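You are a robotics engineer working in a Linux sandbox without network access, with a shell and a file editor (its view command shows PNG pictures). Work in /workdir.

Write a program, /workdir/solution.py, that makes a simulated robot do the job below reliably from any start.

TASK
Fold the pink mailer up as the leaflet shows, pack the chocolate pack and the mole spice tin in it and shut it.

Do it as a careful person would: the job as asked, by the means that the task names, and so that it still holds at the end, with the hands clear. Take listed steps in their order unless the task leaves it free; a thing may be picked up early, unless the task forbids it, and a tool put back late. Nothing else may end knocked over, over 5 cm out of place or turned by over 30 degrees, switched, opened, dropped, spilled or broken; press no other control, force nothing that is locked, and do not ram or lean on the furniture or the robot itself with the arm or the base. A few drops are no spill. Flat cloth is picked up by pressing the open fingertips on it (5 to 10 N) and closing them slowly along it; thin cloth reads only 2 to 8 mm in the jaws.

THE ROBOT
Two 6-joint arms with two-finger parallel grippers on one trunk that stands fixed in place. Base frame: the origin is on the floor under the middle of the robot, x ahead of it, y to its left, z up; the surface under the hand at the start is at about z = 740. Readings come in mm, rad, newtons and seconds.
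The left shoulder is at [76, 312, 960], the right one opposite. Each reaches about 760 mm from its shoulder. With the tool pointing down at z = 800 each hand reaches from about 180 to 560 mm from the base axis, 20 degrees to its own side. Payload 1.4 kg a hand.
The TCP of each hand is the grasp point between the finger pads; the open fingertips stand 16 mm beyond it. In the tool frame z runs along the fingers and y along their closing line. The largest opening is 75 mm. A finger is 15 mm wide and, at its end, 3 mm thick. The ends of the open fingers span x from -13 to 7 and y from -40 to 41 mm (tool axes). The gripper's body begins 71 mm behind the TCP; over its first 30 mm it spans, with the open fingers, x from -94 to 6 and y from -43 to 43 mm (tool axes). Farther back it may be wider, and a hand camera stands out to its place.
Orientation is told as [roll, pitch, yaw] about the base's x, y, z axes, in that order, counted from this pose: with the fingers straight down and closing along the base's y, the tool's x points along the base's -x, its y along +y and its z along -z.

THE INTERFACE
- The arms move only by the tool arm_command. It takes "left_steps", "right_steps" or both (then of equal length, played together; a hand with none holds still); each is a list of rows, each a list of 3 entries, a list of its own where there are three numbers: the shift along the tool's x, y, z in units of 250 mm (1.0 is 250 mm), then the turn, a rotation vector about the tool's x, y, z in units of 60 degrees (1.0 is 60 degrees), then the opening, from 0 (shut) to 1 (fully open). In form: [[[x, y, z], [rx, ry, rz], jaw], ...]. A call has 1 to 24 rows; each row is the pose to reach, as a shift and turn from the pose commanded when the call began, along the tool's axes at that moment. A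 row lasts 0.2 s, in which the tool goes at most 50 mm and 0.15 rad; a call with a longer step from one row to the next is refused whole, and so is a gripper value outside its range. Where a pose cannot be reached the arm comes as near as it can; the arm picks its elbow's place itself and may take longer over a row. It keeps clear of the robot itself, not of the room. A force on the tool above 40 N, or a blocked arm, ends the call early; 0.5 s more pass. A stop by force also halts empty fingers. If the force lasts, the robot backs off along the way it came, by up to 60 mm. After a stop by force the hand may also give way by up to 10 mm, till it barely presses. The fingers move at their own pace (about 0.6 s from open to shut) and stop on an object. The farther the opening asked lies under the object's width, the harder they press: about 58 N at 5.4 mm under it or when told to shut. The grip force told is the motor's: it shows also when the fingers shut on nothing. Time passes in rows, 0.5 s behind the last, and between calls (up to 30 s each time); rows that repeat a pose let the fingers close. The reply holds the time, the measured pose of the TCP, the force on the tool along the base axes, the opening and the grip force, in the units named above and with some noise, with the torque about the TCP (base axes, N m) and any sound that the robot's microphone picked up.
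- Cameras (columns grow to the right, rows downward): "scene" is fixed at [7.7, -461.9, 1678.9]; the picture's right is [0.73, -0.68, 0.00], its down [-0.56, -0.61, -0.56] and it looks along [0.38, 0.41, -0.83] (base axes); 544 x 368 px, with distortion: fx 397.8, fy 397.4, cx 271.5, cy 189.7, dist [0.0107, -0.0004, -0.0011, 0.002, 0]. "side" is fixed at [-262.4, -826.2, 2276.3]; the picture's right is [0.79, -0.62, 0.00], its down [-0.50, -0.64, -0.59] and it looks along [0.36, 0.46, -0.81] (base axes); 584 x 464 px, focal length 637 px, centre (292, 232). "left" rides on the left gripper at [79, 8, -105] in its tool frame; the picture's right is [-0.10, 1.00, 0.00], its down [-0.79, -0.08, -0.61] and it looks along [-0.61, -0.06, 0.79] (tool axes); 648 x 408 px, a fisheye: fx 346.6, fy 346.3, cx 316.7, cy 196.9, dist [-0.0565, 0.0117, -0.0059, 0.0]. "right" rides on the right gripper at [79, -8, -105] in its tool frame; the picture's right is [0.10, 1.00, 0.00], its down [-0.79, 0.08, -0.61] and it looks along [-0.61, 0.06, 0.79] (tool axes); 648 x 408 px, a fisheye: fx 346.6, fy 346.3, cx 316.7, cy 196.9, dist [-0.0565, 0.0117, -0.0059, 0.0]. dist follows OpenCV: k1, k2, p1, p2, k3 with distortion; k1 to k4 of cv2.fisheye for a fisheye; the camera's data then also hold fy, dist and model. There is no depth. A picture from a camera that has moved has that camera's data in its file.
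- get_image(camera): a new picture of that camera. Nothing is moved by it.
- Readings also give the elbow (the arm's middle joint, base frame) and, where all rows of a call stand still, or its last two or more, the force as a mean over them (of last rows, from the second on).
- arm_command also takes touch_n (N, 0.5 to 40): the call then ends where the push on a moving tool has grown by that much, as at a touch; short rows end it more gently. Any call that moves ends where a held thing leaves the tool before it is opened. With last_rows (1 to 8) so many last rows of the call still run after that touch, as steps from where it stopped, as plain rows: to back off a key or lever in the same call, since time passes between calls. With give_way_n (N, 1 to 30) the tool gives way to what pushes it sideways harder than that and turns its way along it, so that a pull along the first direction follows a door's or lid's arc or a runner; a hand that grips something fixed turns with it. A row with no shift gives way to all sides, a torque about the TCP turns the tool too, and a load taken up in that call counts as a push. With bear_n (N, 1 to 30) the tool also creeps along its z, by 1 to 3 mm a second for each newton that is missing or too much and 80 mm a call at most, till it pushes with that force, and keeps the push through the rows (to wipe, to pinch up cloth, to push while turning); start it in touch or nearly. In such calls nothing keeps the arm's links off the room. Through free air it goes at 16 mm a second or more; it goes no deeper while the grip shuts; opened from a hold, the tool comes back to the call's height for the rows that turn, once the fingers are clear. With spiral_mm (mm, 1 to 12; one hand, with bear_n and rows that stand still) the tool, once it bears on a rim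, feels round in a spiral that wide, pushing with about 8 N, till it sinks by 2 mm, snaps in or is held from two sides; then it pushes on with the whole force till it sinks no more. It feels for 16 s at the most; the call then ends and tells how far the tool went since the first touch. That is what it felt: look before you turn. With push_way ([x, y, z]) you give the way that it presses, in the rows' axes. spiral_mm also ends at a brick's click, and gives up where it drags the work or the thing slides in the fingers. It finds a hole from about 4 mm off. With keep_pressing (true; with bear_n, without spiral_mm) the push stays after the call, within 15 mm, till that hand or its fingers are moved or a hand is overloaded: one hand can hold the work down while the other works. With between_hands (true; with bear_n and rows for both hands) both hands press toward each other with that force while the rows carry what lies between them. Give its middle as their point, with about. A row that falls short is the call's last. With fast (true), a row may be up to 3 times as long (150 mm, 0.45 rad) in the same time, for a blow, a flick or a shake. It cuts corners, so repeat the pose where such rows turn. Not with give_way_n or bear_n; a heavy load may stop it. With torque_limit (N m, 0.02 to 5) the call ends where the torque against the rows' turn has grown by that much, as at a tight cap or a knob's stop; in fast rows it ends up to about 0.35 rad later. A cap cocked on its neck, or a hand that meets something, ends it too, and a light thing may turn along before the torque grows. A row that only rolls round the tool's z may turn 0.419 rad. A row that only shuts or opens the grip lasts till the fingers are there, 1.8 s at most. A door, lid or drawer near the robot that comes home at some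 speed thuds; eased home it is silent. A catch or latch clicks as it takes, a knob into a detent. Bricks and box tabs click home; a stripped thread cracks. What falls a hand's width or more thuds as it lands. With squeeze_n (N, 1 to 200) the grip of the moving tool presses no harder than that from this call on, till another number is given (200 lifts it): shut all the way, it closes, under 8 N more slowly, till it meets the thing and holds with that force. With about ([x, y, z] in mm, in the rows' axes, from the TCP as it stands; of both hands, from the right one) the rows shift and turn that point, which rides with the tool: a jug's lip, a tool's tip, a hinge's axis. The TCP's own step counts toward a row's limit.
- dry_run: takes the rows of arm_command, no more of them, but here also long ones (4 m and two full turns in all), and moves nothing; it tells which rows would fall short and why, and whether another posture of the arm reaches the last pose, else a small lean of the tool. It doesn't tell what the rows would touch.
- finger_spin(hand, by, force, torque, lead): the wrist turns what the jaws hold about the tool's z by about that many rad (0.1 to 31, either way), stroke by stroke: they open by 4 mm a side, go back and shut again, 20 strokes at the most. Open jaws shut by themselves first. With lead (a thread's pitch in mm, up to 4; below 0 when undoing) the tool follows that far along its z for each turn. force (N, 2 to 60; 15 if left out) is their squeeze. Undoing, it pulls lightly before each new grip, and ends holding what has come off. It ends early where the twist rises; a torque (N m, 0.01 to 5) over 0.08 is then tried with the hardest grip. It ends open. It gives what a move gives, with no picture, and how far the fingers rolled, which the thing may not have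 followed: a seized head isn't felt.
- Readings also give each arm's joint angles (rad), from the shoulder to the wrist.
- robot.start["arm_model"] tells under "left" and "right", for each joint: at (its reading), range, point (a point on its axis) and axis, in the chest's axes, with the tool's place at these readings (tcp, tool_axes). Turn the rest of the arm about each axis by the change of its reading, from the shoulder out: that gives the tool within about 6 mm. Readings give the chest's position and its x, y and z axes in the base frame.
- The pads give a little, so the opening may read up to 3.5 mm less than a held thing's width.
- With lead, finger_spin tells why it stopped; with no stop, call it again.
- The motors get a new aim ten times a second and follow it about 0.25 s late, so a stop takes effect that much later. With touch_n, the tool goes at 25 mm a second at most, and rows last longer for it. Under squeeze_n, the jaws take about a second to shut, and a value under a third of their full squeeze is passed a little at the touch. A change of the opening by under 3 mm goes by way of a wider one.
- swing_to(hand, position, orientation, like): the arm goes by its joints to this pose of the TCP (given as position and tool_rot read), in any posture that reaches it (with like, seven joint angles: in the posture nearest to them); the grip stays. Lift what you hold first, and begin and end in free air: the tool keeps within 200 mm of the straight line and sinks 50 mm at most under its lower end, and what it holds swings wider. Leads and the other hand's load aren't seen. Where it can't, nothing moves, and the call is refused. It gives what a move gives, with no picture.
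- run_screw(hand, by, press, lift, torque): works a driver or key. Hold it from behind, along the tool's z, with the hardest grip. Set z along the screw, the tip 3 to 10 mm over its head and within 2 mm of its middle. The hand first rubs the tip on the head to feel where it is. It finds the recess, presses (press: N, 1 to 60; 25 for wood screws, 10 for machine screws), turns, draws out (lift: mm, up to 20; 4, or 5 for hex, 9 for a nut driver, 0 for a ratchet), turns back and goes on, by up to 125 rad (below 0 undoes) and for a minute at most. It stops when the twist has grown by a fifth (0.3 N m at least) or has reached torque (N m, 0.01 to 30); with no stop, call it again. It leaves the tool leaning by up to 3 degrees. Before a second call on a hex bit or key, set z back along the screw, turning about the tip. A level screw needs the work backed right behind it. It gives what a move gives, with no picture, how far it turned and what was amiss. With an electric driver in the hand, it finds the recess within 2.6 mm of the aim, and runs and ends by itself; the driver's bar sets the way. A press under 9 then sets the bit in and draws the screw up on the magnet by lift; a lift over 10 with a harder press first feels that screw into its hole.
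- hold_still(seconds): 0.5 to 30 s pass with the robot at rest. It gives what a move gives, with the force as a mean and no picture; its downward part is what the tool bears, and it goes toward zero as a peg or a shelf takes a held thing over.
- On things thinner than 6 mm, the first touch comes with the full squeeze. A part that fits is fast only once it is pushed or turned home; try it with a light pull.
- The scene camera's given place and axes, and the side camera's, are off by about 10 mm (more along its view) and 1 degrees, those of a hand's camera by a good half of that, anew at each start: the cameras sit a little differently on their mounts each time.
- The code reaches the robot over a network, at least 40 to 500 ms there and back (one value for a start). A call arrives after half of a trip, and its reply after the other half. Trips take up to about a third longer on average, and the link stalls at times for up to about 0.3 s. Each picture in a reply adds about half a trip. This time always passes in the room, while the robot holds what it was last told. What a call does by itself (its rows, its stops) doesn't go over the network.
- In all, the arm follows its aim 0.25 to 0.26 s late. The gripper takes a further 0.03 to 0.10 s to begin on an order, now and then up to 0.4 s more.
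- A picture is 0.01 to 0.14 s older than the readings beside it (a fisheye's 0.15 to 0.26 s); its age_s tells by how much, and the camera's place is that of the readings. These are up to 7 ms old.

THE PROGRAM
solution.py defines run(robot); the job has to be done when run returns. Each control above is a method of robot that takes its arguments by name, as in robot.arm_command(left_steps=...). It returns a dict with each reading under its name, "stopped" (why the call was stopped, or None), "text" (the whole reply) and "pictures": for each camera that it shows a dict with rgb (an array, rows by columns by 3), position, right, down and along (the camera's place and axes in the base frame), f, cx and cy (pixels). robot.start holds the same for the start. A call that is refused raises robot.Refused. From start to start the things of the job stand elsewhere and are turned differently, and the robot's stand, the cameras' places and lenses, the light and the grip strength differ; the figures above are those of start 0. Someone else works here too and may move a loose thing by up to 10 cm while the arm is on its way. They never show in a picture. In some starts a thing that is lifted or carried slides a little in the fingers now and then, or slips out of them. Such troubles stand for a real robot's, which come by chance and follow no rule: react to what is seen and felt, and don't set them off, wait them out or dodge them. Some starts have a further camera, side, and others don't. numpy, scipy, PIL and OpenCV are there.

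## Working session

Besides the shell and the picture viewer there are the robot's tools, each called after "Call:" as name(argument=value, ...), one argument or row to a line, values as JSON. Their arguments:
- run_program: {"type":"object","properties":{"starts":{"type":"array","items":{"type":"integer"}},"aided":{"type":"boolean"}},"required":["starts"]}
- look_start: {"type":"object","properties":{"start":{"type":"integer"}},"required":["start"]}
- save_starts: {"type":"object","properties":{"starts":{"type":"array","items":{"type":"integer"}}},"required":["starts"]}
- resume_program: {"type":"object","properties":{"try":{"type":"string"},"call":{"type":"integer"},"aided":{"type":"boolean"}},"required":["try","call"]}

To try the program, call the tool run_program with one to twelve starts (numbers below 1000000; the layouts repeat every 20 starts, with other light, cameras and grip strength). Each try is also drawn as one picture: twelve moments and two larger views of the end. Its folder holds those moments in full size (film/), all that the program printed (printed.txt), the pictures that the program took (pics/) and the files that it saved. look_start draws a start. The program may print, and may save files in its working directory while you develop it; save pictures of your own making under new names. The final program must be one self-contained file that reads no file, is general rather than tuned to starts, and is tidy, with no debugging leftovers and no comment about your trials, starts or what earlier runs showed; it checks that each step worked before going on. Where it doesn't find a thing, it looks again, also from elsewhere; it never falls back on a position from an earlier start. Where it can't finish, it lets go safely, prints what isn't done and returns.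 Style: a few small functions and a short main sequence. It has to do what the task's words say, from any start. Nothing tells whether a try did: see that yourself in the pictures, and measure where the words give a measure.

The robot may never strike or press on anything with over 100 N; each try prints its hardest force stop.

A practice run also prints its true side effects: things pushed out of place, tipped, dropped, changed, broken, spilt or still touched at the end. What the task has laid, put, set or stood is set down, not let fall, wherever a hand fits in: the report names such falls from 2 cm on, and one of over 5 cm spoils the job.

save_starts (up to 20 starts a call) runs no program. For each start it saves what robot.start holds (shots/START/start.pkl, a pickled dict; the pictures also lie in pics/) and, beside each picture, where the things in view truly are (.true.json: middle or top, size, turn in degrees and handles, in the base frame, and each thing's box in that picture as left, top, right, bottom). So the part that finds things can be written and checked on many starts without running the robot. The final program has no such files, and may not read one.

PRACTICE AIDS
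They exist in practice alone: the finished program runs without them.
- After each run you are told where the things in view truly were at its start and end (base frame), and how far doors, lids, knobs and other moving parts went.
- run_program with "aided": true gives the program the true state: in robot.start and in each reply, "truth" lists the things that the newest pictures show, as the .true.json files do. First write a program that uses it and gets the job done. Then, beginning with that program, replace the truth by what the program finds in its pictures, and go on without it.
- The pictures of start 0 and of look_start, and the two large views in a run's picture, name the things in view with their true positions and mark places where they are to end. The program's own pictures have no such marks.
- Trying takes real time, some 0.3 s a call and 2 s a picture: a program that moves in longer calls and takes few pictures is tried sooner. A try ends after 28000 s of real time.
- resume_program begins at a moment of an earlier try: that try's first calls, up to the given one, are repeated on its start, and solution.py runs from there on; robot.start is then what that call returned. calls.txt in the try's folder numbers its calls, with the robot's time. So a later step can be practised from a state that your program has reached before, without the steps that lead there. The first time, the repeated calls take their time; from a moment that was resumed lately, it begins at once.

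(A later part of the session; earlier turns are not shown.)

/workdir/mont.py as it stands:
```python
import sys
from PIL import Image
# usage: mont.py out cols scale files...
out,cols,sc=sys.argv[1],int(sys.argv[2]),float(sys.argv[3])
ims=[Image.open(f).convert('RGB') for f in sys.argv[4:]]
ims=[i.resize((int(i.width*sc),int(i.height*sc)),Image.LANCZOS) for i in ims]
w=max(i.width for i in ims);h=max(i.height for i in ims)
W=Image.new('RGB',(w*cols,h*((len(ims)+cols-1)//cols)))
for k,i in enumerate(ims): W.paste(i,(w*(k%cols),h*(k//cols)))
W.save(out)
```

```bash
cd /workdir; ls; ls runs | tail -20; cat last.sh
```

```text
dev
last.sh
mont.py
pics
runs
shots
solution.py
start0
030_start0
031_start0
032_start0
033_start0
034_start0
035_start0
036_start0
037_start0
038_start0
039_start0
040_start0
041_start0
042_start0
043_start0
044_start0
045_start0
046_start0
047_start0
048_start0
049_start0
#!/bin/bash
# prints the newest run's log; with a number, makes a montage of its last pictures
cd /workdir; d=$(ls -d runs/* | tail -1); echo $d; cat $d/out.txt; rm -f /tmp/m.png
if [ -n "$1" ]; then f=$(ls $d/pics/*.png 2>/dev/null | tail -$1); [ -z "$f" ] && f=$(ls $d/film/*.png | tail -1); python3 mont.py /tmp/m.png ${2:-2} ${3:-1} $f; fi
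```

```bash
cd /workdir; cat dev/bot4.py; cat dev/fold.py; cat solution.py
```

```text
from cal import *
import pickle,os,traceback
H=('left','right'); SIDE={'left':1,'right':-1}; OTHER={'left':'right','right':'left'}
TIP=np.array([3.,0,17])
def A(*a): return np.array(a,float)
def Rz(d): return rotm([0,0,1],np.radians(d))
def Ry(d): return rotm([0,1,0],np.radians(d))
def Rx(d): return rotm([1,0,0],np.radians(d))
def cs(d): return np.cos(np.radians(d)),np.sin(np.radians(d))
def ori(yaw=0,tilt=0,head=0): return Rz(head)@Ry(-tilt)@Rz(yaw-head)@D
STIFF=A(200,300,400,30,20,10)
M=np.diag([1.,-1,1])
class Hand:
    """one hand, steered in the box frame; for the right hand the frame is mirrored, so both use the same numbers"""
    def __init__(s,b,name):
        s.b=b; s.name=name; s.T=b.T[name]; s.M=M if name=='right' else np.eye(3); s.finger=0; s.bias=np.zeros(3); s.f=np.zeros(3); s.dq=np.zeros(6); s.dq0=np.zeros(6)
        s.cmd=s.read(); s.jaw=min(75,b.last[name+'_opening']); s.goal=s.T.true(s.q())
    @property
    def other(s): return s.b.R if s is s.b.L else s.b.L
    def read(s): return np.array(s.b.last[s.name+'_position']),Rof(s.b.last[s.name+'_tool_rot'])
    def q(s): return s.T.K.ik(*s.read(),np.array(s.b.last[s.name+'_joint angles'])[IDX])[0]
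    def point(s,jaw): return s.M@(TIP+[0,s.finger*jaw/2,0])
    def local(s,p,R,jaw): return s.M@s.b.Rb.T@(p+R@s.point(jaw)-s.b.cb),s.M@s.b.Rb.T@R@s.M
    def world(s,p,R,jaw):
        Rw=s.b.Rb@s.M@R@s.M; return s.b.cb+s.b.Rb@s.M@p-Rw@s.point(jaw),Rw
    def opening(s): return s.b.last[s.name+'_opening']
    def pose(s): return s.local(*s.T.true(s.q()),min(75,max(0,s.opening())))
    def at(s): return s.pose()[0]
    def aim(s):
        p,R=s.local(*s.goal,s.jaw); return p-s.bias,R,s.jaw,s.f
    def force(s): return s.M@s.b.Rb.T@np.array(s.b.last[s.name+'_wrist_force'])
    def bend(s,q,jaw,f):
        """how far the joints' aims have to lead for the finger to push with f"""
        p,R,J=s.T.K.jac(q); J=(J[:3]+np.cross(J[3:].T,R@s.point(jaw)).T)/1000
        return J.T@(s.b.Rb@s.M@f)/STIFF
    def line(s,pts,step=35,rstep=.12):
        out=[];a=s.aim()
        for t in pts:
            t=t if isinstance(t,tuple) and (t[0] is None or np.ndim(t[0])) else (t,)
            t=[a[i] if i>=len(t) or t[i] is None else t[i] for i in range(4)]; t[0]=np.array(t[0],float); t[3]=np.array(t[3],float)
            rv=Rot.from_matrix(a[1].T@t[1]).as_rotvec(); ang=np.linalg.norm(rv); d=np.linalg.norm(t[0]-a[0]); df=np.linalg.norm(t[3]-a[3])
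            n=int(max(d/step,ang/rstep+df/14,df/5,(d+60*ang+2.5*df+abs(s.finger*(t[2]-a[2]))/2)/45))+1
            out+=[(a[0]+(t[0]-a[0])*k/n,a[1]@Rot.from_rotvec(rv*k/n).as_matrix(),a[2]+(t[2]-a[2])*k/n,a[3]+(t[3]-a[3])*k/n) for k in range(1,n+1)]; a=t
        return out
    def via(s,pts,step=35,rstep=.12,**kw): return s.b.play({s:s.line(pts,step,rstep)},**kw)
    def go(s,p,R=None,j=None,f=None,step=35,rstep=.12,**kw): return s.via([(p,R,j,f)],step,rstep,**kw)
    def settle(s,p,tol=(1.5,1.5,.4),n=4,step=3):
        p=np.array(p,float); s.go(p,step=step)
        for _ in range(n):
            e=p-s.at(); e*=np.abs(e)>tol
            if not e.any(): break
            s.bias=s.bias+np.clip(e,-4,4); s.go(p,step=step)
    def trim(s,gain=.7,most=A(12,12,9,3,3,1.5)):
        """leans the joints' aims against whatever keeps them from their goal"""
        q=s.q(); s.dq=np.clip(s.dq+gain*(s.T.read(*s.goal,q)[2]-q),-most/STIFF,most/STIFF)
    def relax(s): s.dq=np.zeros(6)
    def show(s,tag=''):
        f=lambda v,n=1:','.join(f'{x:.{n}f}' for x in v); p=s.at()
        s.b.say(tag,s.name[0],f(p),'e',f(s.aim()[0]+s.bias-p,0),'r%.0f'%np.degrees(Rot.from_matrix(s.aim()[1].T@s.pose()[1]).magnitude()),'F',f(s.force(),0),'j%.0f'%s.opening(),s.b.angles())
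class Bot:
    def __init__(s,robot,T):
        s.r=robot; s.last=robot.start; s.log=[]; s.T=T; s.truth={}; s.calls=0; s.shown={}
        s.Rb=np.eye(3); s.cb=np.zeros(3); s.note(s.last); s.calls=0
        s.L,s.R=Hand(s,'left'),Hand(s,'right'); s.out=open('out.txt','w')
    def say(s,*a): print(*a,file=s.out,flush=True)
    def note(s,r):
        s.calls+=1
        if 'left_position' in r: s.last=r
        s.seen={t['name'].replace('pink mailer ',''):t for t in r.get('truth',[])}; s.truth.update(s.seen)
    def frame(s,x,y,yaw): s.cb=A(x,y,740); s.Rb=Rz(yaw)
    def true_frame(s):
        m=s.truth['pink mailer']; s.frame(*m['centre'][:2],m['yaw']+90); s.say('frame',m['centre'],m['yaw']+90)
    def play(s,paths,**kw):
        n=max(len(v) for v in paths.values()); W={}
        for h,v in paths.items():
            q=h.q(); W[h]=[]
            for i,(p,R,j,f) in enumerate(v+[v[-1]]*(n-len(v))):
                pw,Rw=h.world(p+h.bias,R,j); pr,Rr,q,ok=h.T.read(pw,Rw,q)
                if not ok or h.T.K.margin(q).min()<0: raise RuntimeError(f'unreachable {h.name} {p} {rpy_of(R)} {q}')
                pr,Rr=h.T.K.fk(q+h.bend(q,j,f)+h.dq0+(h.dq-h.dq0)*min(1,(i+1)/min(n,3)))
                W[h].append((pr,Rr,j,pw,Rw,f))
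            h.dq0=h.dq.copy()
        i=0; tries=0
        while i<n:
            a={h.name+'_steps':[[list(h.cmd[1].T@(p-h.cmd[0])/250),list(Rot.from_matrix(h.cmd[1].T@R).as_rotvec()/(np.pi/3)),float(np.clip(j/75,0,1))] for p,R,j,*_ in v[i:i+24]] for h,v in W.items()}
            r=s.r.arm_command(**a,**kw); s.note(r)
            for h,v in W.items():
                w=v[i:i+24][-1]; h.cmd=w[:2]; h.jaw=w[2]; h.goal=w[3:5]; h.f=w[5]
            extra=[l for l in r['text'].split('\n') if not l.startswith(('t:','left_','right_','chest','left joints','right joints','stops so far'))]
            if extra: s.say('  EXTRA',[x[:150] for x in extra])
            if 'out of reach' in r['text']: raise RuntimeError('out of reach')
            if r['stopped']:
                for h in paths: h.cmd=h.read()
                if 'left the tool' in r['text'] and tries<6:
                    tries+=1; i+=int(r['text'].split('stopped in row ')[1].split()[0])-1; continue
                for h in paths: h.goal=h.T.true(h.q()); h.f=np.zeros(3)
                raise RuntimeError('stopped')
            i+=24
        return True
    def both(s,l,r,step=35,rstep=.12,**kw): return s.play({s.L:s.L.line(l,step,rstep),s.R:s.R.line(r,step,rstep)},**kw)
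    def pic(s,cam):
        r=s.r.get_image(camera=cam); s.note(r); s.log.append((cam,r,{k:v for k,v in s.last.items() if k!='pictures'}))
        return r['pictures'][cam]
    def angles(s):
        short=lambda n:''.join(w[0] for w in n.split()).upper() if ' ' in n else n
        m=s.seen.get('pink mailer'); now={short(n):f"{t['now']:.0f}".replace('-0','0') for n,t in sorted(s.seen.items()) if 'now' in t}
        if m: now['box']="%.0f,%.0f,%.0f"%tuple(s.Rb.T@(A(*m['centre'])-s.cb)+.01)+f"/{m['yaw']+90:.0f}/t{m['tilt']}"
        o=' '.join(f'{k}={v}' for k,v in now.items() if s.shown.get(k,'0')!=v); s.shown.update(now); return o
    def mark(s,name):
        pickle.dump(dict(calls=s.calls,cb=s.cb,Rb=s.Rb,T=s.T,truth=s.truth,hands=[(h.cmd,h.jaw,h.goal,h.finger,h.bias,h.f,h.dq) for h in (s.L,s.R)]),open(name+'.state','wb')); s.say('MARK',name,s.calls)
def session(robot,body,state=None,cal='/workdir/dev/cal0.pkl'):
    b=Bot(robot,pickle.load(open(cal,'rb'))); b.frame(318.3,10,-1.8)
    if state:
        st=pickle.load(open('/workdir/runs/'+state+'.state','rb')); b.calls=st['calls']; b.cb=st['cb']; b.Rb=st['Rb']; b.truth={**st['truth'],**b.truth}
        for h,v in zip((b.L,b.R),st['hands']): h.cmd,h.jaw,h.goal,h.finger,h.bias,h.f,h.dq=(*v,np.zeros(6))[:7]; h.dq0=h.dq.copy()
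    try: body(b)
    except Exception as e:
        b.say(repr(e),[f'{f.name}:{f.lineno}' for f in traceback.extract_tb(e.__traceback__)][1:])
    pickle.dump(b.log,open('log.pkl','wb'))
from bot4 import *
U,V,Z=np.eye(3); O=np.zeros(3)
def press(h,u,v,R,force=25,top=40):
    """closed fingertips hold the card down"""
    h.finger=0; h.via([(A(u,v,top),R,0),A(u,v,12)]); h.via([A(u,v,3.5),(None,None,None,-force*Z)],step=3)
def lift(h,z=60):
    p=h.aim()[0]; h.via([(None,None,None,O),A(p[0],p[1],p[2]+8),A(p[0],p[1],z)],step=20); h.bias=np.zeros(3)
def trailing(h,R,d): h.finger=-np.sign(R[:,1]@d)
def scoop(h,hinge,r,R,top,pre=5,back=7):
    """lifts the free edge that lies r beyond the crease at hinge, from the side"""
    trailing(h,R,-V); edge=hinge*[1,1,0]+r*V
    h.via([(edge+back*V+25*Z,R,75),edge+back*V+8*Z]); h.settle(edge+back*V+3.5*Z,tol=(2,1.5,.6)); h.show('down')
    h.via([edge+back*V+1.5*Z,edge+1.5*Z,edge-pre*V+1.5*Z],step=2.5); h.show('poke')
    arc=lambda a:hinge+(r*cs(a)[0]-pre)*V+r*cs(a)[1]*Z
    a0=0
    for a in [x for x in (15,) if x<top]+[top]:
        h.via([arc(x) for x in np.linspace(a0,a,5)[1:]],step=2 if a0==0 else 4); h.show(a); a0=a
def elastic(a): return np.interp(a,[0,25,46,82,129],[0,24,29,45,58])
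class Crease:
    """a fold line through at; the panel points along e0 when flat and along e1 at 90 degrees"""
    def __init__(s,at,e0,e1,k): s.at=A(*at); s.e0=e0; s.e1=e1; s.k=k
    def way(s,a): return cs(a)[0]*s.e0+cs(a)[1]*s.e1
    def point(s,a,r,off=0): return s.at+r*s.way(a)-off*s.way(a+90)
    def polar(s,p,off=0):
        x,y=(p-s.at)@s.e0,(p-s.at)@s.e1; r=np.hypot(x,y)
        return (np.degrees(np.arctan2(y,x)+np.arcsin(off/r))+60)%360-60,r
def swing(h,c,r,off,rest,a0,a1,R1=None,step=8,radial=0,drag=1.5,share=.8,chunk=0,jaw=None):
    R0=h.aim()[1]; rv=Rot.from_matrix(R0.T@(R0 if R1 is None else R1)).as_rotvec()
    pts=[]; hp=[]; o=h.other; p0,Ro,jo,fo=o.aim()
    for t in np.linspace(0,1,int(abs(a1-a0)/step)+2)[1:]:
        a=a0+(a1-a0)*t; f=c.k*np.clip(a-rest,0,elastic(a))/r*(c.way(a+90)-radial*c.way(a))
        pts.append((c.point(a,r,off),R0@Rot.from_rotvec(rv*t).as_matrix(),h.jaw if jaw is None else h.jaw+(jaw-h.jaw)*t,f+drag*np.sign(a1-a0)*c.way(a+90)))
        hp.append((p0,Ro,jo,fo*Z-share*f*[1,-1,0]))
    for i in range(0,len(pts),chunk or 99):
        h.b.play({h:pts[i:i+(chunk or 99)],o:hp[i:i+(chunk or 99)]})
        if chunk: h.trim()
    h.show('a=%.0f r=%.0f'%c.polar(h.at(),off))

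def rod(hd,ln): return Rz(hd+90)@ori(0,ln,-90)
def dwell(b,t):
    r=b.r.hold_still(seconds=t); b.note(r)
    if 'click' in r['text']: b.say('  CLICK')
def reframe(b,x,y,yaw):
    """changes the box frame; the hands' aims stay where they are in the room"""
    old=b.Rb; b.frame(x,y,yaw)
    for h in (b.L,b.R): h.f=h.M@b.Rb.T@old@h.M@h.f
def truth_frame(b):
    m=b.truth['pink mailer']; reframe(b,*m['centre'][:2],m['yaw']+90); b.say('frame',m['centre'],m['yaw']+90)
def drag(b,x,y,yaw,N=7,v=122):
    """both hands press on the side panels and slide the blank to a new place"""
    R=ori(-90,30,-90); hs=(b.L,b.R)
    for h in hs: h.finger=0
    b.both(*[[(A(0,v+15,70),R,0,O),A(0,v,12)]]*2); b.both(*[[A(0,v,3.5),(None,None,None,-N*Z)]]*2,step=3)
    d=b.Rb.T@(A(x,y,740)-b.cb); turn=yaw-np.degrees(np.arctan2(b.Rb[1,0],b.Rb[0,0]))
    n=int((np.linalg.norm(d)+abs(turn)*2.2)/10)+2; paths={}
    for h in hs:
        at=lambda t:h.M@(d*t+Rz(turn*t)@h.M@A(0,v,3.5)); way=lambda t:(at(t+.01)-at(t))/(1e-6+np.linalg.norm(at(t+.01)-at(t)))
        paths[h]=[(at(t),h.M@Rz(turn*t)@h.M@R,0,-N*Z+(.55*N+1)*way(t)) for t in np.linspace(0,1,n+1)]
    b.play(paths); [h.show('drag') for h in hs]
    reframe(b,x,y,yaw); b.both(*[[(None,None,None,O),A(0,v,12),A(0,v+15,70)]]*2,step=20)
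def fold_ear(h,s,top=142,z=15,r=34):
    """s=-1: the front ear, s=1: the back one"""
    c=Crease((s*52.5,85,z),V,-s*U,3.6); h.finger=0
    R0,R1=(rod(-72,55),rod(-72,52)) if s<0 else (rod(-95,55),rod(-62,55))
    p=c.point(0,r,0)+s*28*U
    h.via([(p+45*V+30*Z,R0,0,O),p]); h.show('ear')
    swing(h,c,r,11 if s<0 else 7,0,-20,50,step=10,chunk=4)
    swing(h,c,r,4,0,50,100,Rz(10*(s>0))@R0 if s>0 else R0,step=10,chunk=3)
    swing(h,c,r,5,0,100,top,R1,step=7,chunk=2); dwell(h.b,4); h.show('top')
    h.relax(); swing(h,c,r,6,150,top,80,step=20); h.via([(h.aim()[0]+45*V+20*Z,None,None,O)]); h.show('off')
def chain(a,b,r,off=0):
    """the point r along the inner wall, off outside it, with the outer wall at a and both top creases at b together"""
    way=lambda x:cs(x)[0]*V+cs(x)[1]*Z
    return A(0,88.2,1.5)+63.1*way(a)+6.8*way(a+b/2)+r*way(a+b)-off*way(a+b+90)
def scoop_side(h,u=-25,top=40,pre=4,back=7):
    R=ori(0,60,-90); trailing(h,R,-V); edge=A(u,218.5,0)
    h.via([(edge+back*V+25*Z,R,75),edge+back*V+8*Z]); h.settle(edge+back*V+3.5*Z,tol=(2,1.5,.6)); h.show('down')
    h.via([edge+back*V+1.5*Z,edge+1.5*Z,edge-pre*V+1.5*Z],step=2.5); h.show('poke')
    a0=0
    for a1 in (5,15,top):
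        h.via([chain(a,1.1*a,60.4-pre)+u*U for a in np.linspace(a0,a1,6)[1:]],step=3 if a0==0 else 8); h.show(a1); a0=a1
def roll_side(h,u=-18,fwd=14):
    b_=h.b; o=h.other; p0,Ro,jo,fo=o.aim()
    Rl=lambda ln:Ry(-fwd)@ori(0,ln,-90)
    h.finger=0; start=chain(6,16,38,6)+u*U
    h.via([(start+55*V+10*Z,Rl(66),0,O),start],step=15); h.show('under')
    trailing(h,Rl(66),V)
    keys=[(chain(35,35,38,4)[1:],58,0,(-3,1)),(chain(60,48,38,3)[1:],48,0,(-4,-1)),(chain(72,62,38,3)[1:],46,66,(-3,-3)),((55,80),44,None,(-2,-4)),((50,66),38,None,(0,-5)),
          ((66,66),38,None,(3,-9)),((67,55),25,None,(3,-11)),((67,42),12,None,(5,-8)),((74,28),3,None,(5,-5))]
    for (v,z),ln,j,f in keys:
        pts=h.line([(A(u,v,z),Rl(ln),(91-v)/cs(ln)[0] if j is None else j,A(0,*f))],step=9,rstep=.08)
        for i in range(0,len(pts),3):
            f=pts[i:i+3][-1][3]*(z>70)
            b_.play({h:pts[i:i+3],o:[(p0,Ro,jo,fo*Z-.8*f*[1,-1,0])]}); h.trim()
        h.show('%.0f,%.0f'%(v,z))
HOLD=Ry(-25)@ori(0,22,-90)
def front_wall(b,top=160):
    L,R=b.L,b.R
    scoop(L,A(-78,85,1.5),47,Rz(-8)@ori(0,60,-90),45)
    L.via([(A(-78,150,30),None,None,O)],step=10); L.show('ear')
    Rs=rod(-62,66); p=A(-99,70,3.2)
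    L.via([(p+75*V+8*Z,Rs,75)],step=10); L.settle(p+70*V+.3*Z,tol=(2,2,.5)); L.via([p+25*V],step=8); L.go(p,step=4); L.show('in')
    c=Crease((-51.5,70,1.5),-U,Z,13); a0=4
    for a1,r,off,rad,Rr,j in ((25,48,2,.3,None,75),(50,50,3,.6,None,75),(75,50,5,.6,rod(-60,64),55),(100,52,7,.3,rod(-58,58),35),(125,53,6,.1,rod(-56,52),20),(top,53,3,0,rod(-55,50),10)):
        swing(L,c,r,off,0,a0,a1,Rr,step=5,radial=rad,chunk=3,jaw=j); a0=a1
    L.go(None); L.trim(); L.go(None); dwell(b,5); L.show('top')
    L.relax(); swing(L,c,50,8,170,top,75,rod(-60,60),step=10); L.via([(A(-90,160,60),None,0,O)]); L.show('off')
def nudge_back(h,top=97):
    c=Crease((51.5,68,1.5),U,Z,12); h.finger=0
    h.via([(A(40,220,110),rod(-85,70),0,O),A(110,175,100),c.point(55,90,6)])
    swing(h,c,90,6,80,55,top,rod(-98,70),radial=.2,step=8); dwell(h.b,1); swing(h,c,90,6,130,top,65,rod(-90,70),step=12)
    h.via([(A(100,175,100),rod(-85,70),0,O),A(20,240,90)]); h.show('nudged')
import sys; sys.path.insert(0,'/workdir/dev')
from fold import *
def body(b):
    L,R=b.L,b.R
    L.go(A(-20,250,100)); nudge_back(L); b.mark('nudged')
    roll_side(L); b.mark('rolled')
    L.finger=0; L.relax(); Rl=Ry(-14)@ori(0,0,-90)
    L.go(A(-17,84.5,28),Rl,0,O); dwell(b,.6); L.show('shut'); b.say(b.last['left_gripper_force'],b.last['left_opening'])
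    b.pic('left')
    L.go(None,None,30,O); dwell(b,1); L.show('open')
    L.go(A(-30,84.5,90)); L.show('up'); b.pic('left'); b.mark('lside')
def run(robot): session(robot,body,'042_start0/held')
```

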